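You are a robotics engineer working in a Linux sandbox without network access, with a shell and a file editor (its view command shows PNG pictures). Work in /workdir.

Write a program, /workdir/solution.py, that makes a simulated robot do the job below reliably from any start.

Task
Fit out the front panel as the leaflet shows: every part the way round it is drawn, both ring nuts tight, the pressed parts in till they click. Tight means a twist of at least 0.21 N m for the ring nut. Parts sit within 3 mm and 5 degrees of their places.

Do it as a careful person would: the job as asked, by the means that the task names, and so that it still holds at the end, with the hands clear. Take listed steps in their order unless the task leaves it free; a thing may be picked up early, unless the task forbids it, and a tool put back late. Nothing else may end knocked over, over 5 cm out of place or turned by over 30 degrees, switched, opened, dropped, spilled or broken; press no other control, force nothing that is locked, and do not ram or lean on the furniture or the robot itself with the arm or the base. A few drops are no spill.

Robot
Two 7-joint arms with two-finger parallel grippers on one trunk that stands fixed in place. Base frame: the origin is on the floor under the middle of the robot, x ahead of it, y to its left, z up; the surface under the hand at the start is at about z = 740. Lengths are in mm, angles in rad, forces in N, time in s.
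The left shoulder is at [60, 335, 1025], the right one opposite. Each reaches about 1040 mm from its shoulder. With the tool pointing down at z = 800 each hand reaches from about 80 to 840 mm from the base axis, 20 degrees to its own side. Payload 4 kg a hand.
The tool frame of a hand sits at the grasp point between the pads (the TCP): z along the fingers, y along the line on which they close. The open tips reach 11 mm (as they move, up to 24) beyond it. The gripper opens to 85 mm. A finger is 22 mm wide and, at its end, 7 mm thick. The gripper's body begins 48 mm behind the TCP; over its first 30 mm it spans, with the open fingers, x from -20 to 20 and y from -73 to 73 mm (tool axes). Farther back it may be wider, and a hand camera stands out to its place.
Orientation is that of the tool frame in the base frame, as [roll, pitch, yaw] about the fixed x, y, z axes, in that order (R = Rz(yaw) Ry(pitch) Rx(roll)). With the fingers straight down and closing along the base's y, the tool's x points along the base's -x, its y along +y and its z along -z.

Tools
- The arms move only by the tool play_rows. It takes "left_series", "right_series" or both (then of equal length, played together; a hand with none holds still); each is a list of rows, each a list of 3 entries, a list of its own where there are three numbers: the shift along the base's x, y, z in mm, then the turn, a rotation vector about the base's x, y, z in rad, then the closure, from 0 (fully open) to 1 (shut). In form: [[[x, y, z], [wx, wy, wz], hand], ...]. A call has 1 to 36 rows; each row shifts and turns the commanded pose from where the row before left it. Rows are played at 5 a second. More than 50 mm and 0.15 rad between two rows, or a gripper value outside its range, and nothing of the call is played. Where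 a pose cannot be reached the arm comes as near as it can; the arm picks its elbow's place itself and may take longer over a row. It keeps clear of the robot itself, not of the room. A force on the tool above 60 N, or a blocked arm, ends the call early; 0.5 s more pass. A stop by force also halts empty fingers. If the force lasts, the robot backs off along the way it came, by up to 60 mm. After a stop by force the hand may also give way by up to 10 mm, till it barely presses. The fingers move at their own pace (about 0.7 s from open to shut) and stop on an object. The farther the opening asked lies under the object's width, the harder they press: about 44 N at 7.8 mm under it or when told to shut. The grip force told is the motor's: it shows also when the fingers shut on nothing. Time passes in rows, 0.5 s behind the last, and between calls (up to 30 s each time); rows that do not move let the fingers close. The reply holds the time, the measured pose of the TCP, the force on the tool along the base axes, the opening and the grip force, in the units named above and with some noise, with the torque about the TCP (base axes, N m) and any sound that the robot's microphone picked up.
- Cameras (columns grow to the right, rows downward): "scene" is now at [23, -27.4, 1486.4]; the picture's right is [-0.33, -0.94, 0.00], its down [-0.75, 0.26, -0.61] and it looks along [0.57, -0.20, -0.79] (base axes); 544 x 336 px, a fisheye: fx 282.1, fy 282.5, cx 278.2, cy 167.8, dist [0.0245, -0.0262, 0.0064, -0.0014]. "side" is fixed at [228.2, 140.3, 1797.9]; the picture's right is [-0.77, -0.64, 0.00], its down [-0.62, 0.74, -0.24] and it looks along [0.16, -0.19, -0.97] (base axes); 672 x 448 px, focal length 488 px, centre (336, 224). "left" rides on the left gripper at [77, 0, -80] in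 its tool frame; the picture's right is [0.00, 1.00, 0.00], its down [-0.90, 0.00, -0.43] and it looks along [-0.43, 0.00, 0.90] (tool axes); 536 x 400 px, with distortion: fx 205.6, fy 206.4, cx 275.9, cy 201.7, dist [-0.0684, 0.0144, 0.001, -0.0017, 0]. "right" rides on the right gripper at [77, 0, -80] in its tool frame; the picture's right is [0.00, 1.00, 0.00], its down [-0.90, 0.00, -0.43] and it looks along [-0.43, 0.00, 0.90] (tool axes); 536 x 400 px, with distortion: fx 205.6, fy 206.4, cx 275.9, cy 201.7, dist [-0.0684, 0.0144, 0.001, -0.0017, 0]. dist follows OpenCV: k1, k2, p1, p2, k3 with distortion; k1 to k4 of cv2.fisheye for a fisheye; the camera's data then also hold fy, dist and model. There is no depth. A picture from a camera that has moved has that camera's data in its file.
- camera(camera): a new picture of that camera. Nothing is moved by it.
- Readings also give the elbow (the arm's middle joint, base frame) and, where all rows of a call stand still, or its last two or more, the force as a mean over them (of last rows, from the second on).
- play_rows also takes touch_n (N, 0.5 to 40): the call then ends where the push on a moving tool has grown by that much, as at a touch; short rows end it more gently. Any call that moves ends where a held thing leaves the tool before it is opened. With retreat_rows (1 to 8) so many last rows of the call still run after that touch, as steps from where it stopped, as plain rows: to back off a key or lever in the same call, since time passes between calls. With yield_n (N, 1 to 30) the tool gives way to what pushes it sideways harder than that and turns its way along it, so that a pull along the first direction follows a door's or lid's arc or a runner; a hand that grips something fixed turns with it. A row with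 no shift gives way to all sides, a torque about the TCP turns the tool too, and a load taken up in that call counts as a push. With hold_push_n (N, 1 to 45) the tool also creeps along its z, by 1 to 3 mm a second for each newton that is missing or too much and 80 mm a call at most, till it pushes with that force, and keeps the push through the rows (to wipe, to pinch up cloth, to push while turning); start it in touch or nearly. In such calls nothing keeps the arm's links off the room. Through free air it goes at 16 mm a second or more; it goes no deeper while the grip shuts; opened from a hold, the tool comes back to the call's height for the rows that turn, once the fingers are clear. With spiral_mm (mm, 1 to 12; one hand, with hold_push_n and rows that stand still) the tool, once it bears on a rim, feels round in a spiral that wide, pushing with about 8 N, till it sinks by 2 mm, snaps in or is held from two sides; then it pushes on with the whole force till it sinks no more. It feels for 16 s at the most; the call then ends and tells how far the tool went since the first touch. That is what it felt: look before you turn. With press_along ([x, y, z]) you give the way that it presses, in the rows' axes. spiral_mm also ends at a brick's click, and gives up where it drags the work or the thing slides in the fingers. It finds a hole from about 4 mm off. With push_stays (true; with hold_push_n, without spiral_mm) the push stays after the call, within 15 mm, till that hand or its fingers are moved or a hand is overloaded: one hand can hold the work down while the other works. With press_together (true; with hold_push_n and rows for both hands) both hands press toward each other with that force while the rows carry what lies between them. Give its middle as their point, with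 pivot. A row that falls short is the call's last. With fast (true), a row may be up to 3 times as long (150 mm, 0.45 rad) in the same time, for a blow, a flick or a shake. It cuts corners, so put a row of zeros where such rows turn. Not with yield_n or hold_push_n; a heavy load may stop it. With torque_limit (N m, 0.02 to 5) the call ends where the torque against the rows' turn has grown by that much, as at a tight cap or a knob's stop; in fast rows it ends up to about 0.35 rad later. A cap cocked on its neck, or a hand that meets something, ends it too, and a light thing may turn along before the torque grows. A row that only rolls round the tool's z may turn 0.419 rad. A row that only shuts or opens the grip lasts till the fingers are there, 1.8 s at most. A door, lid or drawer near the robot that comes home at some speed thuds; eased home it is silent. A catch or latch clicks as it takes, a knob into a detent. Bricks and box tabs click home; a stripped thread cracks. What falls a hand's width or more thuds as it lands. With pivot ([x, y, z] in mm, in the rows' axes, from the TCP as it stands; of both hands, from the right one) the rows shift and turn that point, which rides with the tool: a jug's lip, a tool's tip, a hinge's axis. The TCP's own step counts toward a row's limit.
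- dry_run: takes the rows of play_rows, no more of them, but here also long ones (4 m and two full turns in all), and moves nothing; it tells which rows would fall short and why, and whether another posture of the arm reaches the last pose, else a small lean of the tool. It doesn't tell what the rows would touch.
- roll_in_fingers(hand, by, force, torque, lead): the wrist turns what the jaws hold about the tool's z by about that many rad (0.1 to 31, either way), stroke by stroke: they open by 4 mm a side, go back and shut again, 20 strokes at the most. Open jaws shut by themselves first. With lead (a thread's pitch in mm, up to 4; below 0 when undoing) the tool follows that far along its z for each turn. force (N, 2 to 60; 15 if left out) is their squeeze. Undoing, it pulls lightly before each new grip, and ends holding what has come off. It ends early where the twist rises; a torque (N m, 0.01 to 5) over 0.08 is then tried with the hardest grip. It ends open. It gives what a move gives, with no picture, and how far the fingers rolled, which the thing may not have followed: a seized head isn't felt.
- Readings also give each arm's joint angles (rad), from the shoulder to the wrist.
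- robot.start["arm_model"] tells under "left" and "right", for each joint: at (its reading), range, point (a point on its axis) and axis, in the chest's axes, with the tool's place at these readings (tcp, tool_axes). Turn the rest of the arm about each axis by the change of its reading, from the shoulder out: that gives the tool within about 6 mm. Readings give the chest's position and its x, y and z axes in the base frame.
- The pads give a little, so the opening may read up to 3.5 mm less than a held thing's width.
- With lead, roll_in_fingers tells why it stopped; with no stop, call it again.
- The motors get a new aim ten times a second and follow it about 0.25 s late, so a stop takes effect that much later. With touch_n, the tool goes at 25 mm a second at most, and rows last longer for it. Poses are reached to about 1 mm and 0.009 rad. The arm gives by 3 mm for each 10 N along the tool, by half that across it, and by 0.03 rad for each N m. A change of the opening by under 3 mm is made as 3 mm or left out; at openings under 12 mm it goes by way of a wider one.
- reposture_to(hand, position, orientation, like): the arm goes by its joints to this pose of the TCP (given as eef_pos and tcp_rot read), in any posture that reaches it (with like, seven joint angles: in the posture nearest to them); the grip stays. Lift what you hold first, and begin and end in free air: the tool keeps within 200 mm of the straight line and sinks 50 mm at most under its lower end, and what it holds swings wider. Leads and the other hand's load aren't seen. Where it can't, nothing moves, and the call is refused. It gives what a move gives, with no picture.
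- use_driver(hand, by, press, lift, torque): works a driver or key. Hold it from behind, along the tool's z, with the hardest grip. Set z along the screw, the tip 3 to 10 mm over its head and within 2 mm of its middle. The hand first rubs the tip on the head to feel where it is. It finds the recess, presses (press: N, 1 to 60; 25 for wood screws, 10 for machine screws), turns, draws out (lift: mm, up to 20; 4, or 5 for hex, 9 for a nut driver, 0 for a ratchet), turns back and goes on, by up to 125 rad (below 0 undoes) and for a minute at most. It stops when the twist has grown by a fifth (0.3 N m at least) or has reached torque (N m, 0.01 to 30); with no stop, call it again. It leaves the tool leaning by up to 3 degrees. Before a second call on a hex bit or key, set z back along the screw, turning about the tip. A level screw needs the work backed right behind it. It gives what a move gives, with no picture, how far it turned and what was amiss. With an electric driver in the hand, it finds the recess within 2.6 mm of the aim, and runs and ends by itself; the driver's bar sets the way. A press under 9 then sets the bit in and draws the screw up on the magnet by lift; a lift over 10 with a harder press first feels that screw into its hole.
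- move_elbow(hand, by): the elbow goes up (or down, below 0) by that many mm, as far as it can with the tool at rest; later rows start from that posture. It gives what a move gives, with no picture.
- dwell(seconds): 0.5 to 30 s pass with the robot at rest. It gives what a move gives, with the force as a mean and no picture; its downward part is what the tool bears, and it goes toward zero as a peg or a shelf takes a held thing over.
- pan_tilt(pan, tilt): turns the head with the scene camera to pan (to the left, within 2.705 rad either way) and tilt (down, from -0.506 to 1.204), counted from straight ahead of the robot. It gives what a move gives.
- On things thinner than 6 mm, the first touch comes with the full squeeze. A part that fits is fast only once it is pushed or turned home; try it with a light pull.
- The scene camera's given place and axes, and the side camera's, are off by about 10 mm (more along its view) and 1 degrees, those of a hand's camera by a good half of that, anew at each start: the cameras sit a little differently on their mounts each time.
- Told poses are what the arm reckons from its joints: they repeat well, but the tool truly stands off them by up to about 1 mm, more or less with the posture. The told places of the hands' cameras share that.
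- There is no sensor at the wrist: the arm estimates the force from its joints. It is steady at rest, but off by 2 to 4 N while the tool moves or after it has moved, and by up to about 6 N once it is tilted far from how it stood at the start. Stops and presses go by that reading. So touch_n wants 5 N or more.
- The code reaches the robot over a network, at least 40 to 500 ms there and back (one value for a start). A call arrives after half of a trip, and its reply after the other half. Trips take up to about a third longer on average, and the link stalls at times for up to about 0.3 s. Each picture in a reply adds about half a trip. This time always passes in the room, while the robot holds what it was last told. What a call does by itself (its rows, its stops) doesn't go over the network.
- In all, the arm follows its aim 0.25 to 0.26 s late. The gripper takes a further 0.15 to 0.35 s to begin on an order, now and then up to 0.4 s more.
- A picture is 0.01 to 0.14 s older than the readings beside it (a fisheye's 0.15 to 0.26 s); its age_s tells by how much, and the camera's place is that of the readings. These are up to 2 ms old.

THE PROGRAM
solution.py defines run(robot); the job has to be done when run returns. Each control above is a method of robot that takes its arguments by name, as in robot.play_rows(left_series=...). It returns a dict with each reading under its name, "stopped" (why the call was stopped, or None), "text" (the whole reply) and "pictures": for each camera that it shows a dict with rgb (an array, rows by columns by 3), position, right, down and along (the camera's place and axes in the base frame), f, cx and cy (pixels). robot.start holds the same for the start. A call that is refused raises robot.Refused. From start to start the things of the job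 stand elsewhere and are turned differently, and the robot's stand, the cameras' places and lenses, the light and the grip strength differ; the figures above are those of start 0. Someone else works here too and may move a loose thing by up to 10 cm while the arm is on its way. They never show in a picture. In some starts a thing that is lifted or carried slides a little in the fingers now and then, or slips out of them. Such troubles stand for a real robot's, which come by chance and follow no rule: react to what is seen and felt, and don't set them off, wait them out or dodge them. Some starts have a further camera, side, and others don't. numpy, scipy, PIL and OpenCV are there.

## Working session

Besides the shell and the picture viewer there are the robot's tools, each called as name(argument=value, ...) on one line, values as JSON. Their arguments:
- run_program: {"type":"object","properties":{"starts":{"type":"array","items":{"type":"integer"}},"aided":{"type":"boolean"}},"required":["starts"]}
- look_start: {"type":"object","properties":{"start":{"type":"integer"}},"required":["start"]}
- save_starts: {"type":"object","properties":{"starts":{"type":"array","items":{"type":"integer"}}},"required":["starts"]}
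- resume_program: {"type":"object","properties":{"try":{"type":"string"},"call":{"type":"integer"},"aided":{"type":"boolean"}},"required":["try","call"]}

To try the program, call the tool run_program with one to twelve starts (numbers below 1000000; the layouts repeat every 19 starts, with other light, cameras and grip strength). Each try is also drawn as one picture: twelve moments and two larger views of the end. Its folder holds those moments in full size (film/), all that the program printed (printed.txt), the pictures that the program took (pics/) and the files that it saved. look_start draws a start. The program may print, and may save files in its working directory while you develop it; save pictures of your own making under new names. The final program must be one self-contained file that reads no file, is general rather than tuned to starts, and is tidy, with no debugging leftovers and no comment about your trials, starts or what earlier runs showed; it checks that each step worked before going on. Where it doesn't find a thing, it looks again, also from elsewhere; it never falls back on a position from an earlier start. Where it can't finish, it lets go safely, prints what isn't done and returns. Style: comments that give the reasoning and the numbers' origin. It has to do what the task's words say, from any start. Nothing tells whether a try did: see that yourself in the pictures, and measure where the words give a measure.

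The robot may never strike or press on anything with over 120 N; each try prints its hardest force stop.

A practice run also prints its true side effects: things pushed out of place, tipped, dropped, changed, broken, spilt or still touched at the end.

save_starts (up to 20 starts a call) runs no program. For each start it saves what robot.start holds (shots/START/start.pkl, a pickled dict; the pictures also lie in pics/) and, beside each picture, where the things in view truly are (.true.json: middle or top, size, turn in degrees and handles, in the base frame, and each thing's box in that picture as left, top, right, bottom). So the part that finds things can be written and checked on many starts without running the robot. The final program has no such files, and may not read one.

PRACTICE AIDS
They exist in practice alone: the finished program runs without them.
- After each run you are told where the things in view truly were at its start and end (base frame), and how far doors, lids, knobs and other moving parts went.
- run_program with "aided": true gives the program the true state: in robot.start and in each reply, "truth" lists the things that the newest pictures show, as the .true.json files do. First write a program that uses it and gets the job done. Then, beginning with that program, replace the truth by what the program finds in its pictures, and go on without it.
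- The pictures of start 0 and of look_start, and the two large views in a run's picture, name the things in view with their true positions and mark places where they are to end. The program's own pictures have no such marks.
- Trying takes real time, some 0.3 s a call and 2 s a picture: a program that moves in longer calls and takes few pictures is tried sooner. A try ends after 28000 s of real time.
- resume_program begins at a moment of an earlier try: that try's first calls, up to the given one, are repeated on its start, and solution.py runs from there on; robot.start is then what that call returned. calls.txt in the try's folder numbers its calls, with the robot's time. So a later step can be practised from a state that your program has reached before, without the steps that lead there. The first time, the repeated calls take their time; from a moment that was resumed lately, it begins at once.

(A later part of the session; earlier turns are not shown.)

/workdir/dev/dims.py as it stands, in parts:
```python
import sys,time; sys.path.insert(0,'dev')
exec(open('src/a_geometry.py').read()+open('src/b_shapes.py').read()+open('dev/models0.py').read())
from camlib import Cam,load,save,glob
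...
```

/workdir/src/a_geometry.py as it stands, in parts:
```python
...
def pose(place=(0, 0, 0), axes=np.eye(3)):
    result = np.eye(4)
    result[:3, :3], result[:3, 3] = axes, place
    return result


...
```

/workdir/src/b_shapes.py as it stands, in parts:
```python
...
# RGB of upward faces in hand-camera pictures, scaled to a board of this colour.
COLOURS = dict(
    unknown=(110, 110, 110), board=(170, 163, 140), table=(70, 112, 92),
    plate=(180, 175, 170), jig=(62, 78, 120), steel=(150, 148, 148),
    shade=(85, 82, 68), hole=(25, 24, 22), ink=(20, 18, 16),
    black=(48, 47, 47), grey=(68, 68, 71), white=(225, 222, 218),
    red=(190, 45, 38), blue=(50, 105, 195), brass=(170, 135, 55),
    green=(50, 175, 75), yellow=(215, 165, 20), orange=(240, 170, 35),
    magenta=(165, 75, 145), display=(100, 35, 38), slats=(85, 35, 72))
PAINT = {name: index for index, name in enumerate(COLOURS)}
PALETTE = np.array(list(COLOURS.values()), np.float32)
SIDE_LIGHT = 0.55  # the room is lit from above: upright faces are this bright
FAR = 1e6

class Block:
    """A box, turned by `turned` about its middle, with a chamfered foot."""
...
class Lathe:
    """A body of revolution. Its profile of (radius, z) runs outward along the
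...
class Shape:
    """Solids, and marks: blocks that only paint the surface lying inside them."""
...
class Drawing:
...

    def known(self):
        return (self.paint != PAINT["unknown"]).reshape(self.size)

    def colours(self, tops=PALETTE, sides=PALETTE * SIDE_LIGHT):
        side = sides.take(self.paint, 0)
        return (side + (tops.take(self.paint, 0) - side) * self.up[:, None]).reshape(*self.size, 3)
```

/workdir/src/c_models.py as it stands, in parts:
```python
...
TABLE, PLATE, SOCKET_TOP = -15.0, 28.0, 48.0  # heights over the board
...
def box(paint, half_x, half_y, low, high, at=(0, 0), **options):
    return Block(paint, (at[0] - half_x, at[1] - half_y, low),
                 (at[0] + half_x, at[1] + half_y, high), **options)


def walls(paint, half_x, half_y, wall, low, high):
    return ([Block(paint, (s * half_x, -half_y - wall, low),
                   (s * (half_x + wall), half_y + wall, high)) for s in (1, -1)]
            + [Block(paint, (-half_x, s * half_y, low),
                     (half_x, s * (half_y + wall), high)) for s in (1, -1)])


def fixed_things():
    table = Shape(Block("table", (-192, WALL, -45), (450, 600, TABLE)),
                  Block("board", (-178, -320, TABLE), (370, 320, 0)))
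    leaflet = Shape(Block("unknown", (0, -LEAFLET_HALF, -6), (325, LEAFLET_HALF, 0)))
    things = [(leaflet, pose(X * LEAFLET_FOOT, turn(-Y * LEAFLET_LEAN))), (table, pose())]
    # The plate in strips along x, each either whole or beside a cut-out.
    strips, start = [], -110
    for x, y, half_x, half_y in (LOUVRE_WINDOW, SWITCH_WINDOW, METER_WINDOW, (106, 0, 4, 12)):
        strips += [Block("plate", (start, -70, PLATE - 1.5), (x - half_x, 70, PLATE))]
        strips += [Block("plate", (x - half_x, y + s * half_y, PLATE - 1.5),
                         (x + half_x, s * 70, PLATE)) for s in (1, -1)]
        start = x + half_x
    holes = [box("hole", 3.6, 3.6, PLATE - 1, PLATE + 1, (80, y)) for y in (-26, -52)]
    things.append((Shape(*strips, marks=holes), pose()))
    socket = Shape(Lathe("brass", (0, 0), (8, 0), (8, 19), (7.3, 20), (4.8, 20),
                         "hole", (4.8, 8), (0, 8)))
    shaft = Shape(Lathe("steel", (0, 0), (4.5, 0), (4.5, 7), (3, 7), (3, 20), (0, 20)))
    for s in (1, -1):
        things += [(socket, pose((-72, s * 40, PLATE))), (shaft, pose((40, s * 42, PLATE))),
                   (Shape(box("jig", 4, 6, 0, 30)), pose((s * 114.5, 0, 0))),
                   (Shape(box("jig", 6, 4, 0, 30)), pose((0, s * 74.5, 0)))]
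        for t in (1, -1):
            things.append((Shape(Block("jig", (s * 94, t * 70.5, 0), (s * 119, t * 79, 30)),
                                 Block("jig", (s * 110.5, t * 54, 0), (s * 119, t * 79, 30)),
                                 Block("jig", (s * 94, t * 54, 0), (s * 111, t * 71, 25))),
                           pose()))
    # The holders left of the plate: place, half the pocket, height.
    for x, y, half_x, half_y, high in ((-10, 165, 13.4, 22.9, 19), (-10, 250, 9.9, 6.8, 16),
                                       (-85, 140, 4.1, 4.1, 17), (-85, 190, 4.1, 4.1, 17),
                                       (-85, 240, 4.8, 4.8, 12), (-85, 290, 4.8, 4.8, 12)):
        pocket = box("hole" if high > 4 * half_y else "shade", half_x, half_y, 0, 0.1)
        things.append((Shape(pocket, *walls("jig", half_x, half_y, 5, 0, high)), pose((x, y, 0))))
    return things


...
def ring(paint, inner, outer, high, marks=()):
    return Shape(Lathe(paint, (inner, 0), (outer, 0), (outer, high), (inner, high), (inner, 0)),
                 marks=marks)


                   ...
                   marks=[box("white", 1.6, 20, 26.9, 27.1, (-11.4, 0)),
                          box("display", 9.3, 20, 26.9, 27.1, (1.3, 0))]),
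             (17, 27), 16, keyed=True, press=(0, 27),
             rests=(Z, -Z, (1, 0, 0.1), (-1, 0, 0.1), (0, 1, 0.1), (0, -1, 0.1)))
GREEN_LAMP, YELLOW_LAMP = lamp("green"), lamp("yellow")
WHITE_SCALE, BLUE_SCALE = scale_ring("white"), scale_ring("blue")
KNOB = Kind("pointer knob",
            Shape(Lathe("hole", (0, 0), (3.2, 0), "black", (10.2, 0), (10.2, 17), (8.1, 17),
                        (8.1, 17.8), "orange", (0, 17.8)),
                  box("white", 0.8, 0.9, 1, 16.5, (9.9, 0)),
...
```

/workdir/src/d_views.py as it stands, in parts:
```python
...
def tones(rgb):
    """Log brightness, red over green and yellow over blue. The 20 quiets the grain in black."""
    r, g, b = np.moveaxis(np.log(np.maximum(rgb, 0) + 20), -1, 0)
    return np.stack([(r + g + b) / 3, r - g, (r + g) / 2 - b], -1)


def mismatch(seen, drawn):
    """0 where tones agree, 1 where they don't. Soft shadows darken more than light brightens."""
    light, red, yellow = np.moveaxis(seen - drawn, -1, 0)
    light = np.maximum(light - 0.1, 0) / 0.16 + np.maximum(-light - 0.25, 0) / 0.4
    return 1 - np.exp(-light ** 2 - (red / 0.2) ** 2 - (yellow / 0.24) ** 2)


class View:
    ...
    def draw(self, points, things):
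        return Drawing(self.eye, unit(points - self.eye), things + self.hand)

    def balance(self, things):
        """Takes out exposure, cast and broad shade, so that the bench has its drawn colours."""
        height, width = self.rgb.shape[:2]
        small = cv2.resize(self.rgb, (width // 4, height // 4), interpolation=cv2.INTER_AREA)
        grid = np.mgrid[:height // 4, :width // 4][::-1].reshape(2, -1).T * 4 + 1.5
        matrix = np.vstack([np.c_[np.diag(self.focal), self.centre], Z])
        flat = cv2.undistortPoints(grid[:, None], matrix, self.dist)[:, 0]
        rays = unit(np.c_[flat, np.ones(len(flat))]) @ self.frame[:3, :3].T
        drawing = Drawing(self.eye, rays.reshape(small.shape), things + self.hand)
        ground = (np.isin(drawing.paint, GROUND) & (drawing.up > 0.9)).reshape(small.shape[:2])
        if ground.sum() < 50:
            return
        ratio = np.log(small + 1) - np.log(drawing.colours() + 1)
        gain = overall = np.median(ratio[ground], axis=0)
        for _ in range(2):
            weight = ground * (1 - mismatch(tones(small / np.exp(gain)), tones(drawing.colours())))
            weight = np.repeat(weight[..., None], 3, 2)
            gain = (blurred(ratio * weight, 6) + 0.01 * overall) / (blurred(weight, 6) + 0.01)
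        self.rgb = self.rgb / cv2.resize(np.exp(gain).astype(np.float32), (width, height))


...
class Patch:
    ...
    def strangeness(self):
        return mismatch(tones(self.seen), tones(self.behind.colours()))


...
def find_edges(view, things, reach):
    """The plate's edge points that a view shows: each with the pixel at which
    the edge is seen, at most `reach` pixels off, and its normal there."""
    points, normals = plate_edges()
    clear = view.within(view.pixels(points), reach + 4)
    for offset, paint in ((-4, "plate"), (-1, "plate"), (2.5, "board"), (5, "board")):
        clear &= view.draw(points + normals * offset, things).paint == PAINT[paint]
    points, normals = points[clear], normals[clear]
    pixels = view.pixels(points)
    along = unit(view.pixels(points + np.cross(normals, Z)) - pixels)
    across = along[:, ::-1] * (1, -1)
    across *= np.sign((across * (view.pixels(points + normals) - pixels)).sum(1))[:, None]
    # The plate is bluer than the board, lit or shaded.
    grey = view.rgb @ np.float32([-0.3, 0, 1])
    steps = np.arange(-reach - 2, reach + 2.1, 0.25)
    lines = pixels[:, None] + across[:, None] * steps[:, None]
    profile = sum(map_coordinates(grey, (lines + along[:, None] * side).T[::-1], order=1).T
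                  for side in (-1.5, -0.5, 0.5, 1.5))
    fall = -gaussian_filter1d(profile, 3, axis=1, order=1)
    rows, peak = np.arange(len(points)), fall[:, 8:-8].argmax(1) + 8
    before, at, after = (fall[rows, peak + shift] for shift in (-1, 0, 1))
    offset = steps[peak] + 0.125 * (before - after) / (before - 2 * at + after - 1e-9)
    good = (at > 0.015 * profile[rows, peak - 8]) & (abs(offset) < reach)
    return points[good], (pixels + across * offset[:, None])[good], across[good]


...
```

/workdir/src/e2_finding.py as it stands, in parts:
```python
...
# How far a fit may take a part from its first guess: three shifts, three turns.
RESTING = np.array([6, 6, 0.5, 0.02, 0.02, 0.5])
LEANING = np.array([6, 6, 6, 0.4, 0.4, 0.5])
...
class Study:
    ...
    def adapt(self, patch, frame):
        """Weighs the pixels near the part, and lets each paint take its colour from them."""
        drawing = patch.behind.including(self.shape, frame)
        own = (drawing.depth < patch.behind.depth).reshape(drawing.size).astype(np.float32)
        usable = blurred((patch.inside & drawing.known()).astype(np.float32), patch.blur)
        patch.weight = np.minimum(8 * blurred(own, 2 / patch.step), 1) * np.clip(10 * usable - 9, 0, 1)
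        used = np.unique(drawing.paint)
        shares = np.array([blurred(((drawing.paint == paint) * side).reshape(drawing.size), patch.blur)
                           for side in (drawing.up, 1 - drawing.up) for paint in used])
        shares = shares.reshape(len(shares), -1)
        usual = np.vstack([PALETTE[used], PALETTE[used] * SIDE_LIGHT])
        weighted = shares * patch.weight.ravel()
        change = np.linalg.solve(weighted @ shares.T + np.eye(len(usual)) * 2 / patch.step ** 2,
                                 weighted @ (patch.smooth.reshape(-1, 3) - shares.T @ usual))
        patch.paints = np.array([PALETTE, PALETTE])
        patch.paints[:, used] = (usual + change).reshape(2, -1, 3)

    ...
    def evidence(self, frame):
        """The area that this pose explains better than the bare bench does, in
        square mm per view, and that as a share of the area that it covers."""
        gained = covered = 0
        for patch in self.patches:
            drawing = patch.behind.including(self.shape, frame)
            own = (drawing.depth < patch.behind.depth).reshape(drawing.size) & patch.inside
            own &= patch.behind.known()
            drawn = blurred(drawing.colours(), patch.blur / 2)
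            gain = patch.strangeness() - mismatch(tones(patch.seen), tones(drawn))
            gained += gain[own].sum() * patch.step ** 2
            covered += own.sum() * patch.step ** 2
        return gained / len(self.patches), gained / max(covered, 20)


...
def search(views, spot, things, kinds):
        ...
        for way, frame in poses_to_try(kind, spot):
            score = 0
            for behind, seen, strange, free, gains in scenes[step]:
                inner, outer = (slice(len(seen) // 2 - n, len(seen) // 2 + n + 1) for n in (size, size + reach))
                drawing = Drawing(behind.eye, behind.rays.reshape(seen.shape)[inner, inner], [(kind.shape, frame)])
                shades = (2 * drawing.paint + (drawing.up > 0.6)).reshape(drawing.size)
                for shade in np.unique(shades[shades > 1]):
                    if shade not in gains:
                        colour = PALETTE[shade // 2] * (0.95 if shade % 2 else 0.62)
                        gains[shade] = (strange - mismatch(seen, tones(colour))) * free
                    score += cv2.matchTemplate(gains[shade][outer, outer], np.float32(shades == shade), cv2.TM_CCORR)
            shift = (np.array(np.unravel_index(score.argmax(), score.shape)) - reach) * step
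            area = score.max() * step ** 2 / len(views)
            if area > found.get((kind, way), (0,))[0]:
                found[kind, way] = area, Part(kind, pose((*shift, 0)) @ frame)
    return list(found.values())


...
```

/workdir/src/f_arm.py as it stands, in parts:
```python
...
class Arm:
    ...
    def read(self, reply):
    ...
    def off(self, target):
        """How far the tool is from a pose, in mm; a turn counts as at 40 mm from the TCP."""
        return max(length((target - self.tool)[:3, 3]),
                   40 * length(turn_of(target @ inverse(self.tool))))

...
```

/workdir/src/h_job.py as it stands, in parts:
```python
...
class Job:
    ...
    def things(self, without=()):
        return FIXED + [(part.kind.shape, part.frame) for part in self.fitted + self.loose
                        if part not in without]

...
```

```bash
cd /workdir; cat src/f_arm.py src/h_job.py; cat dev/load.py dev/log.py dev/t10.py dev/t11.py dev/x5.py
```

```text
# --------------------------------------------------------------------------
# An arm. Lengths and joint senses are from robot.start["arm_model"], less its
# small side offsets: good to 2 cm, which does for choosing postures.
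# --------------------------------------------------------------------------
UPPER_ARM, FOREARM, HAND = 420.8, 314.3, 309.5
SHOULDER = np.array([60.0, 330.0, 0.0])
FLIP = np.diag([-1.0, -1.0, 1.0])
OPEN = 85.0
# Room left at each joint's ends for the straight moves that follow a posture.
JOINT_ROOM = np.array([0.25, 0.15, 0.25, 0.04, 0.25, 0.1, 0.25])


class Trouble(Exception):
    """A step went otherwise than planned: the job looks again and carries on from there."""


class Lost(Trouble):
    """The part is not in the fingers."""


def pointing_down(yaw):
    """Tool axes with the fingers down and the camera on the side given by yaw."""
    return turn(Z * yaw) @ np.diag([1.0, -1.0, -1.0])


def three_joints(matrices):
    """Both sets of z-y-z angles of each matrix."""
    angles = np.stack([np.arctan2(matrices[:, 1, 2], matrices[:, 0, 2]),
                       np.arccos(np.clip(matrices[:, 2, 2], -1, 1)),
                       np.arctan2(matrices[:, 2, 1], -matrices[:, 2, 0])], 1)
    return angles, wrapped(angles * (1, -1, 1) + (np.pi, 0, np.pi))


class Arm:
    def __init__(self, robot, side):
        self.robot, self.side = robot, side
        self.sign = 1 if side == "left" else -1
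        self.senses = np.array([-self.sign, 1, self.sign, 1, self.sign, 1, self.sign])
        self.ranges = np.array(robot.start["arm_model"][side]["range"]).T
        self.shoulder = robot.start["chest position"] + SHOULDER * (1, self.sign, 1)
        # Each arm reckons its place a little differently, so each has its own
        # idea of the bench; `mount` is how its camera truly sits.
        self.bench, self.mount = pose(), pose()
        self.clicks = 0
        self.read(robot.start)
        self.closure = 1 - min(self.opening / OPEN, 1)

    def read(self, reply):
        axes = Rotation.from_euler("xyz", reply[f"{self.side}_tcp_rot"]).as_matrix()
        self.told = pose(reply[f"{self.side}_eef_pos"], axes)
        self.joints = np.array(reply[f"{self.side}_joint angles"])
        self.opening = reply[f"{self.side}_grip_width"]
        self.force = np.array(reply[f"{self.side}_ft_force"])
        self.clicks += any(word in str(reply.get("heard")) for word in ("snap", "click"))
        return reply

    @property
    def tool(self):
        return inverse(self.bench) @ self.told

    def look(self):
        picture = self.robot.camera(camera=self.side)["pictures"][self.side]
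        return View(picture, inverse(self.bench) @ camera_pose(picture) @ self.mount,
                    [(gripper_shape(self.opening), self.tool)])

    def tools(self, joints):
        """The tool's pose for each row of joint angles."""
        angles = joints * self.senses
        upper = Rotation.from_euler("ZYZ", angles[:, :3])
        fore = upper * Rotation.from_rotvec(angles[:, 3:4] * Y)
        hand = fore * Rotation.from_euler("ZYZ", angles[:, 4:])
        places = upper.apply(Z * UPPER_ARM) + fore.apply(Z * FOREARM) + hand.apply(Z * HAND)
        return [inverse(self.bench) @ pose(self.shoulder + place, axes @ FLIP)
                for place, axes in zip(places, hand.as_matrix())]

    def postures(self, tool, lift=0):
        """Joint angles that hold the tool there and let it rise by `lift`, and how
        awkward each is. The elbow is tried all along its upper arc."""
        tool = self.bench @ tool
        wrist = tool[:3, 3] - HAND * tool[:3, 2]
        reach = wrist - self.shoulder
        nearest, farthest = (np.hypot(length(reach[:2]), height) for height in
                             (np.clip(0, reach[2], reach[2] + lift), abs(reach[2] + lift / 2) + lift / 2))
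        if nearest < 255 or farthest > 725:
            return np.zeros((0, 7)), np.zeros(0)
        swing, line, span = np.arange(-80, 81, 10) * DEG, unit(reach), length(reach)
        top = unit(Z - line * line[2])
        around = np.outer(np.cos(swing), top) + np.outer(np.sin(swing), np.cross(top, line))
        bend = np.arccos((UPPER_ARM ** 2 + span ** 2 - FOREARM ** 2) / (2 * UPPER_ARM * span))
        upper = line * np.cos(bend) + around * np.sin(bend)
        elbow = self.shoulder + upper * UPPER_ARM
        fore = unit(wrist - elbow)
        hinge = unit(np.cross(upper, fore))
        first, second = (np.stack([np.cross(hinge, link), hinge, link], 2) for link in (upper, fore))
        fold = np.full((len(swing), 1), angle_between(upper[0], fore[0]))
        joints = np.vstack([np.hstack([a, fold, b]) for a in three_joints(first) for b in
                            three_joints(second.transpose(0, 2, 1) @ tool[:3, :3] @ FLIP)])
        joints *= self.senses
        room = np.minimum(joints - self.ranges[0], self.ranges[1] - joints) - JOINT_ROOM
        # Elbow and forearm stay off the trunk and head, off the wall right of
        # the bench, and above the hand.
        trunk = np.min([np.linalg.norm((elbow + (wrist - elbow) * part)[:, :2], axis=1)
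                        for part in (0, 0.5, 1)], 0)
        wall = apply(inverse(self.bench), elbow)[:, 1] - WALL
        free = np.tile((trunk > 230) & (wall > 110) & (elbow[:, 2] > tool[2, 3] + 180), 4)
        cost = (np.tile(0.6 * (swing - 0.2 * self.sign) ** 2, 4) + 0.3 * (joints[:, 1] < 0)
                + 4 * (np.maximum(0.3 - room, 0) ** 2).sum(1) + max(farthest - 680, 0) / 50)
        good = free & (room > 0).all(1) & (abs(joints[:, 0]) < 2.2)
        return joints[good], cost[good]

    def strain(self, tool, lift=70):
        return self.postures(tool, lift)[1].min(initial=np.inf)

    def play(self, rows, **options):
        """Plays rows of (shift, turn) in bench axes. Tells whether a touch ended them."""
        axes = self.bench[:3, :3]
        series = [[(axes @ shift).tolist(), (axes @ twist).tolist(), float(self.closure)]
                  for shift, twist in rows]
        reply = self.read(self.robot.play_rows(**{f"{self.side}_series": series}, **options))
        stopped = reply["stopped"] or ""
        if "left the tool" in stopped:
            raise Lost("the part left the fingers")
        if "passed its limit" in stopped or "blocked" in stopped:
            raise Trouble(stopped)
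        return bool(stopped)

    def pause(self, rows=1, **options):
        return self.play([(0 * Z, 0 * Z)] * rows, **options)

    def slide(self, shift, twist=0 * Z, step=20, **options):
        """A straight move in rows of `step` mm and at most 0.1 rad."""
        count = int(np.clip(np.ceil(max(length(shift) / step, length(twist) / 0.1)), 1, 36))
        return self.play([(shift / count, twist / count)] * count, **options)

    def line(self, target, share=1.0, **options):
        return self.slide(share * (target - self.tool)[:3, 3],
                          share * turn_of(target @ inverse(self.tool)), **options)

    def off(self, target):
        """How far the tool is from a pose, in mm; a turn counts as at 40 mm from the TCP."""
        return max(length((target - self.tool)[:3, 3]),
                   40 * length(turn_of(target @ inverse(self.tool))))

    def settle(self, target):
        """Friction leaves the arm up to a millimetre short: this works that off."""
        for share in (1, 0.8, 0.7, 0.6):
            if self.off(target) < 0.45:
                return
            self.line(target, share)
        if self.off(target) > 2:
            raise Trouble("the arm does not reach its pose")

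    def feel(self, shift, step=1.5):
        """Moves till a touch. At 1.5 mm a row, the late stop adds some 6 N to these 7."""
        return self.slide(shift, step=step, touch_n=7)

    def grip(self, opening):
        self.closure = 1 - np.clip(opening / OPEN, 0, 1)
        self.pause()

    def swing(self, target, joints):
        """Goes by the joints to a pose, in the posture given."""
        goal = self.bench @ target
        try:
            reply = self.read(self.robot.reposture_to(
                hand=self.side, position=goal[:3, 3].tolist(), like=joints.tolist(),
                orientation=Rotation.from_matrix(goal[:3, :3]).as_euler("xyz").tolist()))
        except self.robot.Refused as refusal:
            raise Trouble(f"a move was refused: {refusal}")
        if "left the tool" in (reply["stopped"] or ""):
            raise Lost("the part left the fingers")
        if reply["stopped"] or self.off(target) > 10:
            raise Trouble(f"a move fell short: {reply['stopped']}")


# --------------------------------------------------------------------------
# The job.
# --------------------------------------------------------------------------
class Job:
    def __init__(self, robot):
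        self.robot = robot
        self.arms = [Arm(robot, "left"), Arm(robot, "right")]
        self.loose, self.fitted = [], []
        self.busy = None
        # Until the parts are found, any spot may hold one: none is over 50 mm high.
        self.relief = Relief([(Shape(box("unknown", 200, 480, 0, 50)), pose())], BARE)

    def things(self, without=()):
        return FIXED + [(part.kind.shape, part.frame) for part in self.fitted + self.loose
                        if part not in without]

    # ---- Getting about ----

    def travel(self, arm, goal, work=None, load=np.zeros((0, 3))):
        """Takes the hand over everything to `goal`, in a posture that suits the
        pose `work` below it. `load` holds a carried part's points in tool axes."""
        if self.busy not in (None, arm):
            self.park(self.busy)
        self.busy = arm
        here = arm.tool
        points = np.vstack([*hand_points(round(arm.opening)), load])

        def clear(path):
            return all(self.relief.room(tool, points, 16) > 9 for tool in path)

        options, costs = arm.postures(goal if work is None else work)
        if not len(costs):
            raise Trouble("a pose is out of reach")
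        wanted = options[(costs + 0.08 * abs(options - arm.joints).sum(1)).argmin()]
        shift, twist = (goal - here)[:3, 3], turn_of(goal @ inverse(here))
        if length(twist) < 0.1 and length(shift) < 130 and abs(wanted - arm.joints).max() < 0.7:
            if clear(pose(shift * part) @ here for part in np.linspace(0.1, 0.9, 9)):
                arm.line(goal)
                return
        parts = np.linspace(0, 1, 25)
        for level in (0, 60, 80, 100, 120, 150, 190, 250, 330):
            start, end = (raised(tool, max(level - tool[2, 3], 0)) for tool in (here, goal))
            options = arm.postures(end)[0]
            if not len(options):
                continue
            joints = np.linspace(arm.joints, options[abs(options - wanted).sum(1).argmin()], 25)
            path = arm.tools(joints)
            offset = (start - path[0])[:3, 3]
            path = [pose(offset * (1 - part)) @ tool for part, tool in zip(parts, path)]
            if clear(path):
                break
        else:
            raise Trouble("there is no clear way for the hand")
        if arm.off(start) > 2:
            arm.line(start)
        # In pieces, so that the arm keeps to the path that was checked.
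        pieces = int(np.ceil(abs(joints[-1] - joints[0])[:6].max() / 0.8 + 1e-6))
        for index in np.linspace(0, 24, pieces + 1)[1:].astype(int):
            arm.swing(path[index], joints[index])
        if arm.off(goal) > 3:
            arm.line(goal)

    def park(self, arm):
        """High in front of its own shoulder, where the other arm never comes."""
        place = arm.shoulder + (330, 40 * arm.sign, 130)
        self.busy = arm
        self.travel(arm, inverse(arm.bench) @ pose(place, pointing_down(np.pi)))
        self.busy = None

    # ---- Finding the bench ----

    def find_bench(self):
        """Places the bench to about 3 cm by the head's camera."""
        # The search starts within reach ahead, on the 15 mm board on the table at z = 740.
        guess = pose((480, 0, 755))
        for pan, tilt in ((0, 1.0), (0.4, 0.9), (-0.4, 0.9), (0, 0.7)):
            self.robot.pan_tilt(pan=pan, tilt=tilt)
            picture = self.robot.camera(camera="scene")["pictures"]["scene"]
            view = View(picture, inverse(guess) @ camera_pose(picture))
            agreement, middle, yaw = match_bench(view, 200, np.arange(-5, 6) * 4 * DEG)
            if agreement > 0.55:
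                for arm in self.arms:
                    arm.bench = guess @ pose(middle * (1, 1, 0), turn(Z * yaw))
                return
        raise Trouble("the bench is not in sight")

    def calibrate(self, arm):
        """Finds the bench as this arm reckons it, and how its camera sits. Views
        from all round tell the two apart; a touch on the plate gives the height."""
        arm.grip(OPEN)
        views, tools = [], []
        for yaw, height in ((90, 160), (150, 110), (210, 160), (270, 110), (330, 160), (30, 110)):
            axes = pointing_down(yaw * DEG * arm.sign)
            tool = pose(Z * height - 35 * axes[:, 0], axes)
            if arm.strain(tool, 0) < np.inf:
                self.travel(arm, tool)
                views.append(arm.look())
                tools.append(arm.told)
        first = arm.bench

        def place(values):
            arm.bench = first @ pose(values[:3], turn(Z * values[3]))
            arm.mount = pose(values[4:7], turn(values[7:]))
            for view, told in zip(views, tools):
                view.frame = inverse(arm.bench) @ camera_pose(view.picture) @ arm.mount
                view.hand = [(view.hand[0][0], inverse(arm.bench) @ told)]

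        def errors(values):
            place(values)
            off = [view.pixels(Z * PLATE) - pixel for view, pixel in zip(views, middles)]
            return np.r_[np.ravel(off) / 2, values / spread]

        # The task gives the cameras' errors: 6 mm and 0.6 degrees.
        spread = np.array([30, 30, 4, 0.04, 6, 6, 6, 0.011, 0.011, 0.011])
        middles = [view.pixels(match_bench(view, 60)[1]) for view in views]
        values = least_squares(errors, 0 * spread, x_scale=spread, loss="soft_l1").x
        values, count = fit_to_plate(views, FIXED, place, values, spread, (10, 6, 3, 2))
        if len(views) < 3 or count < 60 * len(views):
            raise Trouble("the plate is not clearly seen")
        # Between the two sockets the plate is bare.
        arm.grip(0)
        spot = np.array([-72, 0, PLATE + tip_reach(0)])
        touch = min((pose(spot, pointing_down(yaw)) for yaw in (0, np.pi)), key=arm.strain)
        self.travel(arm, raised(touch, 45), touch)
        arm.line(raised(touch, 16))
        if not arm.feel(-Z * 34):
            raise Trouble("the plate is not where it is seen")
        first, spread[2] = raised(first, values[2] + arm.tool[2, 3] - spot[2]), 0.01
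        arm.slide(Z * 50)
        arm.grip(OPEN)
        values[2] = 0
        values = fit_to_plate(views, FIXED, place, values, spread, (10, 6, 3, 2, 2))[0]
        return views

    def viewpoint(self, arm, spot, height, offsets):
        """Poses, all turned alike, that have a spot at these places in the tool's x
        and y. Close under the shoulder the hand has to lean."""
        outward = unit((spot - apply(inverse(arm.bench), arm.shoulder)) * (1, 1, 0))
        points, choices = np.vstack(hand_points(OPEN)), []
        for yaw, lean in itertools.product(np.arange(12) * 30 * DEG, (0, 15 * DEG, -15 * DEG)):
            axes = turn(np.cross(Z, outward) * lean) @ pointing_down(yaw)
            tools = [pose(spot - axes @ (*offset, height), axes) for offset in offsets]
            rise = [max(12 - self.relief.room(tool, points, 16), 0) for tool in tools]
            tools = [raised(tool, up) for tool, up in zip(tools, rise)]
            cost = (max(arm.strain(tool, 0) for tool in tools) + max(rise) / 50 + 3 * abs(lean)
                    + 0.1 * length(turn_of(tools[0] @ inverse(arm.tool))))
            choices.append((cost, tools))
        return min(choices, key=lambda choice: choice[0])
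import sys,time,os; sys.path.insert(0,'/workdir/dev')
import glob,pickle,json
for _f in sorted(glob.glob('/workdir/src/*.py')): exec(compile(open(_f).read(),_f,'exec'))
from camlib import load,save,readlog
np.set_printoptions(suppress=True,precision=2,linewidth=170)
def truth_of(s):
    th={}
    for f in glob.glob(f'/workdir/shots/{s%19}/pics/*.true.json'):
        for t in json.load(open(f))['things']: th[(t['name'],tuple(np.round(t['centre'])))]=t
    return list(th.values())
def plate_of(s):
    if s%19==18: return np.array([398,-60,755.])
    return np.r_[[t['centre'] for t in truth_of(s) if t['name']=='panel plate'][0][:2],755.]
def dataset(run):
    """list of dict(side,tag,picture,told,opening,truth,...) and calibrations"""
    L=readlog(run); out=[]; cal={}; last=None
    for n,k,r in L:
        if 'left_eef_pos' in r: last=r
        if n=='camera' and k['camera']!='scene':
            h=k['camera']; out.append(dict(side=h,tag='cal',picture=r['pictures'][h],truth=r.get('truth'),opening=last[h+'_grip_width'],told=pose(last[h+'_eef_pos'],Rotation.from_euler('xyz',last[h+'_tcp_rot']).as_matrix())))
        if n=='note' and k=='view': out[-1].update(tag=r['tag'],name=r.get('name_'),spot=r.get('spot'))
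        if n=='note' and k=='cal': cal[r['side']]=(r['bench'],r['mount'])
    return out,cal
def view_of(d,bench,mount):
    return View(d['picture'],inverse(bench)@camera_pose(d['picture'])@mount,[(gripper_shape(d['opening']),inverse(bench)@d['told'])])
RUNS={int(r.split('start')[1]):r for r in sorted(glob.glob('/workdir/runs/01[12]_start*'))}
def true_parts(ds,P):
    th={}
    for d in ds:
        for t in d['truth']:
            if t['name'] in KIND:
                c=np.array(t['centre'])-P
                for k in list(th):
                    if k[0]==t['name'] and length(np.array(k[1])-c)<3: del th[k]
                th[t['name'],tuple(c)]=dict(name=t['name'],c=c,yaw=t['yaw'],tilt=t['tilt'])
    return list(th.values())
def describe(p,T):
    t=min(T,key=lambda t:length(t['c']-p.middle)); d=p.middle-t['c']
    return t,'%-22s %-8s at %s d %s tilt %3.0f/%3.0f dyaw %4.0f'%(p.kind.name,'ok' if t['name']==p.kind.name else '!!'+t['name'],p.middle.round(),d.round(1),p.tilt/DEG,t['tilt'],wrapped(heading(p.frame[:3,0])-(t['yaw']+90)*DEG)/DEG)
KIND={k.name:k for k in KINDS}
def frames_from_truth(t):
    k=KIND[t['name']]; out=[]; c=t['c']
    tl=t['tilt']
    if tl<3: R=[turn(Z*(t['yaw']+90)*DEG)]
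    elif tl>177: R=[turn(Z*a*DEG)@turn(X*np.pi) for a in ([0] if k.round else range(0,360,15))]
    elif k.round: R=[turn(Z*a*DEG)@turn(Y*tl*DEG) for a in range(0,360,15)]
    elif tl<45: R=[turn(turn(Z*a*DEG)@X*tl*DEG)@turn(Z*(t['yaw']+90)*DEG) for a in range(0,360,20)]
    else: R=[turn(Z*a*DEG)@turn(ax*tl*DEG) for a in range(0,360,15) for ax in(X,-X,Y,-Y)]
    return [pose(c-r@k.shape.middle,r) for r in R]
def closeups(s,CAL):
    D,_=dataset(RUNS[s]); ds=[d for d in D if d['tag']=='close']; out=[]
    for _,g in itertools.groupby(ds,key=lambda d:tuple(d['spot'])):
        g=list(g); views=[view_of(d,*CAL[s,d['side']]) for d in g]
        for v in views: v.balance(FIXED)
        T=[t for t in true_parts(g[-1:],plate_of(s))+true_parts(g[:1],plate_of(s)) if t['name']==g[0]['name'] and length((t['c']-g[0]['spot'])[:2])<5]
        if T and len(true_parts(g,plate_of(s)))==len({(t['name'],tuple(np.round(t['c']))) for t in true_parts(g,plate_of(s))}): out.append((T[0],views,g))
    return out
import pickle as _pk, time as _time
def _pack(rep):
    rep=dict(rep)
    if rep.get('pictures'): rep['pictures']={c:{**p,'rgb':cv2.imencode('.png',np.asarray(p['rgb']))[1]} for c,p in rep['pictures'].items()}
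    return rep
class Logged:
    def __init__(s,robot):
        s._r=robot; s.start=robot.start; s.Refused=robot.Refused; s._f=open('log.pkl','wb'); s._n=0
        _pk.dump(('start',{},_pack(robot.start)),s._f); s._f.flush()
    def note(s,name,**k):
        _pk.dump(('note',name,k),s._f); s._f.flush()
    def __getattr__(s,name):
        def call(**k):
            try: rep=getattr(s._r,name)(**k)
            except s._r.Refused as e:
                print('REFUSED',name,e); _pk.dump(('refused',k,{'text':str(e)}),s._f); raise
            s._n+=1; s.last=rep
            _pk.dump((name,k,_pack(rep)),s._f); s._f.flush()
            return rep
        return call
exec(open('dev/load.py').read())
CAL=load('dev/cal.pkl'); verbose=len(sys.argv)==2
for s in map(int,sys.argv[1:]):
    D,_=dataset(RUNS[s]); ds=[d for d in D if d['tag']!='close']; t=time.time()
    views=[view_of(d,*CAL[s,d['side']]) for d in ds]
    for v in views: v.balance(FIXED)
    t1=time.time(); DEBUG.clear(); parts=find_parts(views,np.array([-10.,0,0]),(182,480),FIXED); T=true_parts(ds,plate_of(s))
    print('start',s,'%.1f %.1fs'%(t1-t,time.time()-t1),len(parts),'examined',len(DEBUG),'rejected',[sp[:2].round().tolist() for sp,_,p in DEBUG if not p]); used=[]
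    for p in parts:
        t,txt=describe(p,T); used.append(id(t)); i=p.info
        if verbose or '!!' in txt or length(p.middle-t['c'])>2.5 or abs(p.tilt/DEG-t['tilt'])>6 or i[1]<.5: print('  ',txt,'| %.0f %.2f lean %.0f %.2f mis %.2f tilt %.0f'%(i[0],i[1],*i[2],i[4]/i[3],Part(p.kind,i[5]).tilt/DEG),i[6][:3])
    print('   missing',[(t['name'],t['c'].round().tolist()) for t in T if id(t) not in used],flush=True)
    cv2.imwrite(f'v/m{s}.png',cv2.resize(np.vstack([DEBUG[0][1],DEBUG[-1][1]])[:,::-1]*255,None,fx=2,fy=2))
exec(open('dev/load.py').read())
CAL=load('dev/cal.pkl'); COL={}; TF={}; tiles=[]
for s in map(int,sys.argv[1:]):
    row=[]
    for t,views,g in closeups(s,CAL):
        k=KIND[t['name']]; F=frames_from_truth(t); p=Part(k,F[0]); st=Study(p,views,FIXED,False)
        if len(F)>1: p.frame=min(F,key=lambda f:sum(np.minimum(abs(q.seen-q.behind.including(k.shape,f).colours()),60).mean() for q in st.patches))
        p.frame=st.fit(p.frame,np.array([1,1,.5,.03,.03,.2])); st=Study(p,views,FIXED,True); p.frame=st.fit(p.frame,np.array([1,1,.5,.03,.03,.1]),rounds=3)
        TF[s,tuple(t['c'])]=p.frame
        for q in st.patches:
            d=q.behind.including(k.shape,p.frame); key=(d.paint*3+np.digitize(d.up,[.15,.85])).reshape(d.size).astype('u1'); ok=(cv2.morphologyEx(key,cv2.MORPH_GRADIENT,None,iterations=2)==0)&q.inside
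            own=(d.depth<q.behind.depth).reshape(d.size)
            for kk in np.unique(key):
                for o in(0,1):
                    m=ok&(key==kk)&(own==o)
                    if m.sum()>8 and kk>2: COL.setdefault((list(COLOURS)[kk//3],k.name if o else '',kk%3),[]).append(np.median(q.seen[m],0))
        q=st.patches[0]; row.append(np.vstack([cv2.resize(im,(105,105),interpolation=cv2.INTER_AREA) for im in(q.seen,q.behind.including(k.shape,p.frame).colours())]))
    tiles.append(np.hstack(row+[row[0]*0]*(16-len(row))))
save('v/a.png',np.clip(np.vstack(tiles),0,255).astype('u1'))
for k,v in sorted(COL.items()):
    v=np.array(v); L=np.log(v+20).mean(1)
    if len(v)>3: print('%-8s %-14s %d n=%3d'%(k[0],k[1][:14],k[2],len(v)),np.median(v,0).round().astype(int),'lum 10/90 %.2f %.2f'%tuple(np.percentile(L-np.median(L),[10,90])),'chroma sd',tones(v)[:,1:].std(0))

np.set_printoptions(suppress=True,precision=2,linewidth=170)
def run(robot):
    robot=Logged(robot); job=Job(robot); job.find_bench(); print('coarse',job.arms[0].bench[:3,3])
    def note(tag,arm,v,**k): robot.note('view',tag=tag,side=arm.side,frame=v.frame,tool=v.hand[0][1],opening=arm.opening,bench=arm.bench,**k)
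    seen={}
    for a in job.arms: job.park(a)
    for arm in job.arms[::-1]:
        views=job.calibrate(arm); print(arm.side,len(views),arm.bench[:3,3],turn_of(arm.bench)/DEG,arm.mount[:3,3],turn_of(arm.mount)*1000,'t',robot.last['t'])
        robot.note('cal',side=arm.side,frames=[v.frame for v in views],tools=[v.hand[0][1] for v in views],bench=arm.bench,mount=arm.mount)
        mine={}
        for x,y in ((-150,60),(-120,230),(-120,380),(60,380),(60,230)):
            c,tools=job.viewpoint(arm,np.array([x,y*arm.sign,0.]),150,[(50,0)])
            if c==np.inf: print('no view',x,y); continue
            job.travel(arm,tools[0]); v=arm.look(); note('survey',arm,v)
            for t in robot.last['truth']:
                if t['name'] not in('leaflet','panel plate'): mine[(t['name'],tuple(np.round(np.array(t['centre'])/5)))]=t
        for k,t in sorted(mine.items(),key=lambda e:e[1]['centre'][1]*arm.sign,reverse=True):
            spot=apply(inverse(arm.bench),t['centre'])
            if k in seen or (arm.side=='right' and spot[1]>-60): continue
            seen[k]=1; spot[2]=BARE.under(spot) if spot[2]<0 else 0
            c,tools=job.viewpoint(arm,spot,60,[(65,35),(65,-35),(5,0)])
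            if c==np.inf: print('no close view',t['name'],spot); continue
            for T in tools:
                try: job.travel(arm,T)
                except Trouble as e: print('TROUBLE',e,t['name'],spot,arm.joints); break
                v=arm.look(); note('close',arm,v,name_=t['name'],spot=spot)
        print('t',robot.last.get('t'),len(seen))
    job.park(job.busy)
```

View /workdir/v/a.png

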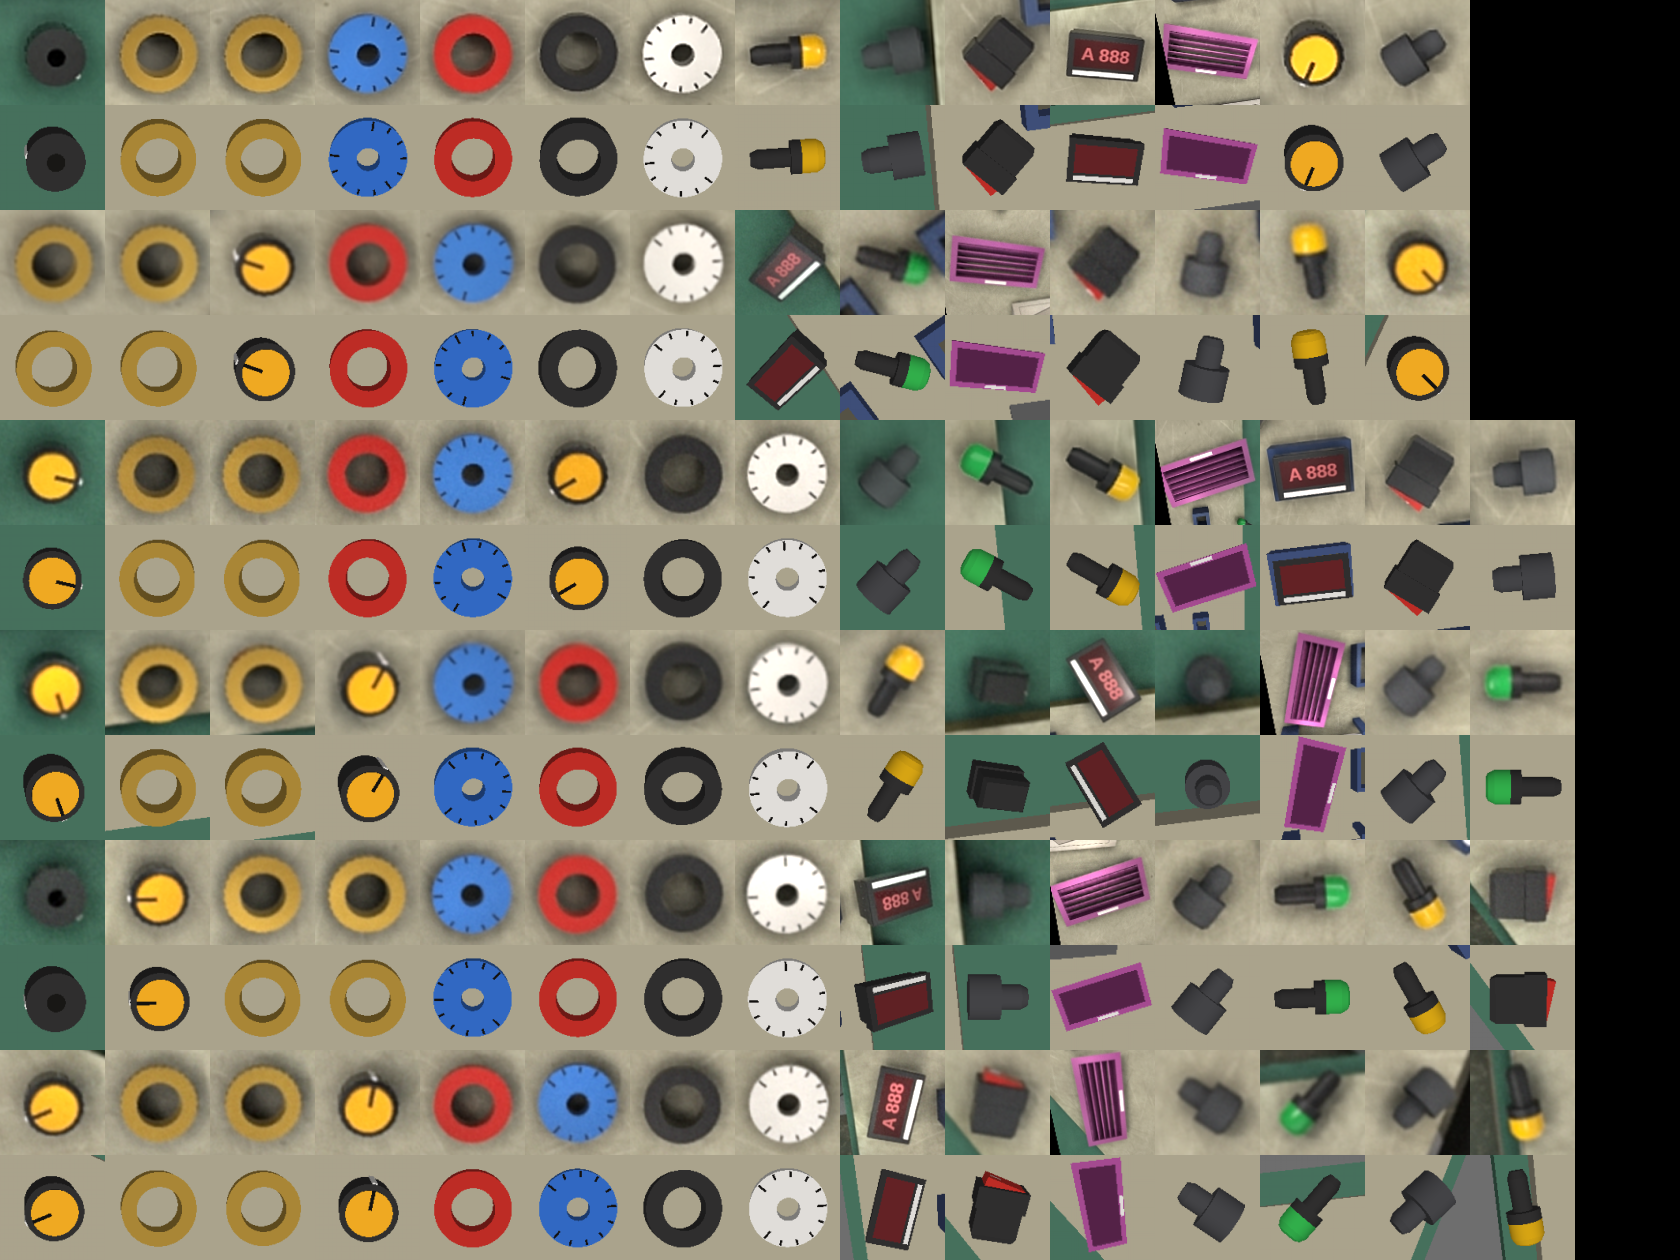

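```bash
cd /workdir; python - <<'E'
import re
def sub(f,a,b,n=1):
    s=open(f).read(); assert a in s,(f,a); open(f,'w').write(s.replace(a,b) if n==0 else s.replace(a,b,n))
f='src/b_shapes.py'
s=open(f).read()
a=s.index('COLOURS = dict('); b=s.index('FAR = 1e6')
s=s[:a]+'''COLOURS = dict(
    unknown=(110, 110, 110), board=(170, 163, 140), table=(70, 112, 92),
    plate=(180, 175, 170), jig=(75, 88, 120), steel=(150, 148, 148),
    shade=(105, 100, 87), ink=(25, 24, 22), black=(60, 59, 57), grey=(78, 80, 81),
    white=(250, 245, 238), red=(202, 55, 49), blue=(75, 131, 209), brass=(195, 155, 70),
    green=(58, 175, 86), yellow=(265, 200, 48), magenta=(194, 104, 166),
    slats=(105, 52, 87), display=(95, 50, 51), digits=(165, 78, 80))
PAINT = {name: index for index, name in enumerate(COLOURS)}
TOPS = np.array(list(COLOURS.values()), np.float32)
SIDES = 0.42 * TOPS + 20  # the room is lit from above
'''+s[b:]
s=s.replace('def colours(self, tops=PALETTE, sides=PALETTE * SIDE_LIGHT):','def colours(self, tops=TOPS, sides=SIDES):')
s=s.replace('''    def known(self):
        return (self.paint != PAINT["unknown"]).reshape(self.size)
''','''    def painted(self, name):
        return (self.paint == PAINT[name]).reshape(self.size)

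    def known(self):
        return ~self.painted("unknown")
''')
open(f,'w').write(s)
f='src/c_models.py'
sub(f,'''Block("board", (-178, -320, TABLE), (370, 320, 0)))''','''Block("board", (-178, -320, TABLE), (370, 320, 0)),
                  marks=[box("shade", 104, 64, -1, 1)])''')
sub(f,'box("hole", 3.6, 3.6','box("shade", 3.8, 3.8')
sub(f,'"hole", (4.8, 8), (0, 8)))','"shade", (4.8, 8), (0, 8)))')
sub(f,'''        pocket = box("hole" if high > 4 * half_y else "shade", half_x, half_y, 0, 0.1)
        things.append((Shape(pocket, *walls("jig", half_x, half_y, 5, 0, high)), pose((x, y, 0))))
''','''        holder = Shape(box("shade", half_x, half_y, 0, 0.1), *walls("jig", half_x, half_y, 5, 0, high),
                       marks=[box("shade", half_x + 0.1, half_y + 0.1, 0, high - 4)])
        things.append((holder, pose((x, y, 0))))
''')
sub(f,'''    return Shape(Lathe(paint, (inner, 0), (outer, 0), (outer, high), (inner, high), (inner, 0)),
                 marks=marks)''','''    return Shape(Lathe(paint, (inner, 0), (outer, 0), (outer, high), (inner, high), (inner, 0),
                       "shade", (0, 0)), marks=marks)''')
sub(f,'''box("display", 9.3, 20, 26.9, 27.1, (1.3, 0))]''','''box("display", 9.3, 20, 26.9, 27.1, (1.3, 0)),
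                          box("digits", 3.6, 14, 26.9, 27.1, (1.3, 0))]''')
sub(f,'Lathe("hole", (0, 0), (3.2, 0)','Lathe("ink", (0, 0), (3.2, 0)')
sub(f,'"orange"','"yellow"')
f='src/d_views.py'
sub(f,'''    """Log brightness, red over green and yellow over blue. The 20 quiets the grain in black."""
    r, g, b = np.moveaxis(np.log(np.maximum(rgb, 0) + 20), -1, 0)''','''    """Log brightness, red over green and yellow over blue. Black is grainy and
    white may be burnt out, so both ends are cut off."""
    r, g, b = np.moveaxis(np.log(np.clip(rgb, 35, 225) + 20), -1, 0)''')
sub(f,'''def mismatch(seen, drawn):
    """0 where tones agree, 1 where they don't. Soft shadows darken more than light brightens."""
    light, red, yellow = np.moveaxis(seen - drawn, -1, 0)
    light = np.maximum(light - 0.1, 0) / 0.16 + np.maximum(-light - 0.25, 0) / 0.4
''','''def mismatch(seen, drawn, hollow=False):
    """0 where tones agree, 1 where they don't. Shadows darken more than light
    brightens, and a hollow may be as dark as it likes."""
    light, red, yellow = np.moveaxis(seen - drawn, -1, 0)
    light = np.maximum(light - 0.12, 0) / 0.2 + np.maximum(-light - 0.25, 0) / 0.35 * (1 - hollow)
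''')
sub(f,'''        return mismatch(tones(self.seen), tones(self.behind.colours()))''','''        return mismatch(tones(self.seen), tones(self.behind.colours()), self.behind.painted("shade"))''')
sub(f,'''    for offset, paint in ((-4, "plate"), (-1, "plate"), (2.5, "board"), (5, "board")):
        clear &= view.draw(points + normals * offset, things).paint == PAINT[paint]
''','''    for offset in (-4, -1, 2.5, 5):
        painted = view.draw(points + normals * offset, things).painted
        clear &= painted("plate") if offset < 0 else painted("board") | painted("shade")
''')
sub(f,'''        self.rgb = self.rgb / cv2.resize(np.exp(gain).astype(np.float32), (width, height))''','''        self.rgb = self.rgb / cv2.resize(np.exp(gain).astype(np.float32), (width, height))''')
f='src/e2_finding.py'
sub(f,'np.vstack([PALETTE[used], PALETTE[used] * SIDE_LIGHT])','np.vstack([TOPS[used], SIDES[used]])')
sub(f,'np.array([PALETTE, PALETTE])','np.array([TOPS, SIDES])')
sub(f,'''                        colour = PALETTE[shade // 2] * (0.95 if shade % 2 else 0.62)
                        gains[shade] = (strange - mismatch(seen, tones(colour))) * free''','''                        colour = np.array([SIDES, TOPS])[:, shade // 2].T @ ((0.1, 0.9) if shade % 2 else (0.8, 0.2))
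                        gains[shade] = (strange - mismatch(seen, tones(colour), int(shade // 2 == PAINT["shade"]))) * free''')
sub(f,'mismatch(tones(patch.seen), tones(drawn))','mismatch(tones(patch.seen), tones(drawn), drawing.painted("shade"))')
sub(f,'RESTING = np.array([6, 6, 0.5, 0.02, 0.02, 0.5])','RESTING = np.array([6, 6, 0.3, 0.004, 0.004, 0.5])')
E
export OMP_NUM_THREADS=1; (python dev/t10.py 0 > /tmp/o0 2>&1 &  python dev/t10.py 8 > /tmp/o8 2>&1; wait); cat /tmp/o0 /tmp/o8
```

```text
Traceback (most recent call last):
  File "/workdir/dev/t10.py", line 7, in <module>
    t1=time.time(); DEBUG.clear(); parts=find_parts(views,np.array([-10.,0,0]),(182,480),FIXED); T=true_parts(ds,plate_of(s))
                                         ~~~~~~~~~~^^^^^^^^^^^^^^^^^^^^^^^^^^^^^^^^^^^^^^^^^^^^
  File "/workdir/src/e2_finding.py", line 216, in find_parts
    part = examine(views, spot, things + [(part.kind.shape, part.frame) for part in parts])
  File "/workdir/src/e2_finding.py", line 171, in examine
    guesses = [guess for floor in floors for guess in search(views, np.r_[spot[:2], floor], things, KINDS)]
                                                      ~~~~~~^^^^^^^^^^^^^^^^^^^^^^^^^^^^^^^^^^^^^^^^^^^^^^
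  File "/workdir/src/e2_finding.py", line 159, in search
    score += cv2.matchTemplate(gains[shade][outer, outer], np.float32(shades == shade), cv2.TM_CCORR)
             ~~~~~~~~~~~~~~~~~^^^^^^^^^^^^^^^^^^^^^^^^^^^^^^^^^^^^^^^^^^^^^^^^^^^^^^^^^^^^^^^^^^^^^^^
cv2.error: OpenCV(4.12.0) /io/opencv/modules/imgproc/src/templmatch.cpp:1168: error: (-215:Assertion failed) (depth == CV_8U || depth == CV_32F) && type == _templ.type() && _img.dims() <= 2 in function 'matchTemplate'

Traceback (most recent call last):
  File "/workdir/dev/t10.py", line 7, in <module>
    t1=time.time(); DEBUG.clear(); parts=find_parts(views,np.array([-10.,0,0]),(182,480),FIXED); T=true_parts(ds,plate_of(s))
                                         ~~~~~~~~~~^^^^^^^^^^^^^^^^^^^^^^^^^^^^^^^^^^^^^^^^^^^^
  File "/workdir/src/e2_finding.py", line 216, in find_parts
    part = examine(views, spot, things + [(part.kind.shape, part.frame) for part in parts])
  File "/workdir/src/e2_finding.py", line 171, in examine
    guesses = [guess for floor in floors for guess in search(views, np.r_[spot[:2], floor], things, KINDS)]
                                                      ~~~~~~^^^^^^^^^^^^^^^^^^^^^^^^^^^^^^^^^^^^^^^^^^^^^^
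  File "/workdir/src/e2_finding.py", line 159, in search
    score += cv2.matchTemplate(gains[shade][outer, outer], np.float32(shades == shade), cv2.TM_CCORR)
             ~~~~~~~~~~~~~~~~~^^^^^^^^^^^^^^^^^^^^^^^^^^^^^^^^^^^^^^^^^^^^^^^^^^^^^^^^^^^^^^^^^^^^^^^
cv2.error: OpenCV(4.12.0) /io/opencv/modules/imgproc/src/templmatch.cpp:1168: error: (-215:Assertion failed) (depth == CV_8U || depth == CV_32F) && type == _templ.type() && _img.dims() <= 2 in function 'matchTemplate'
```

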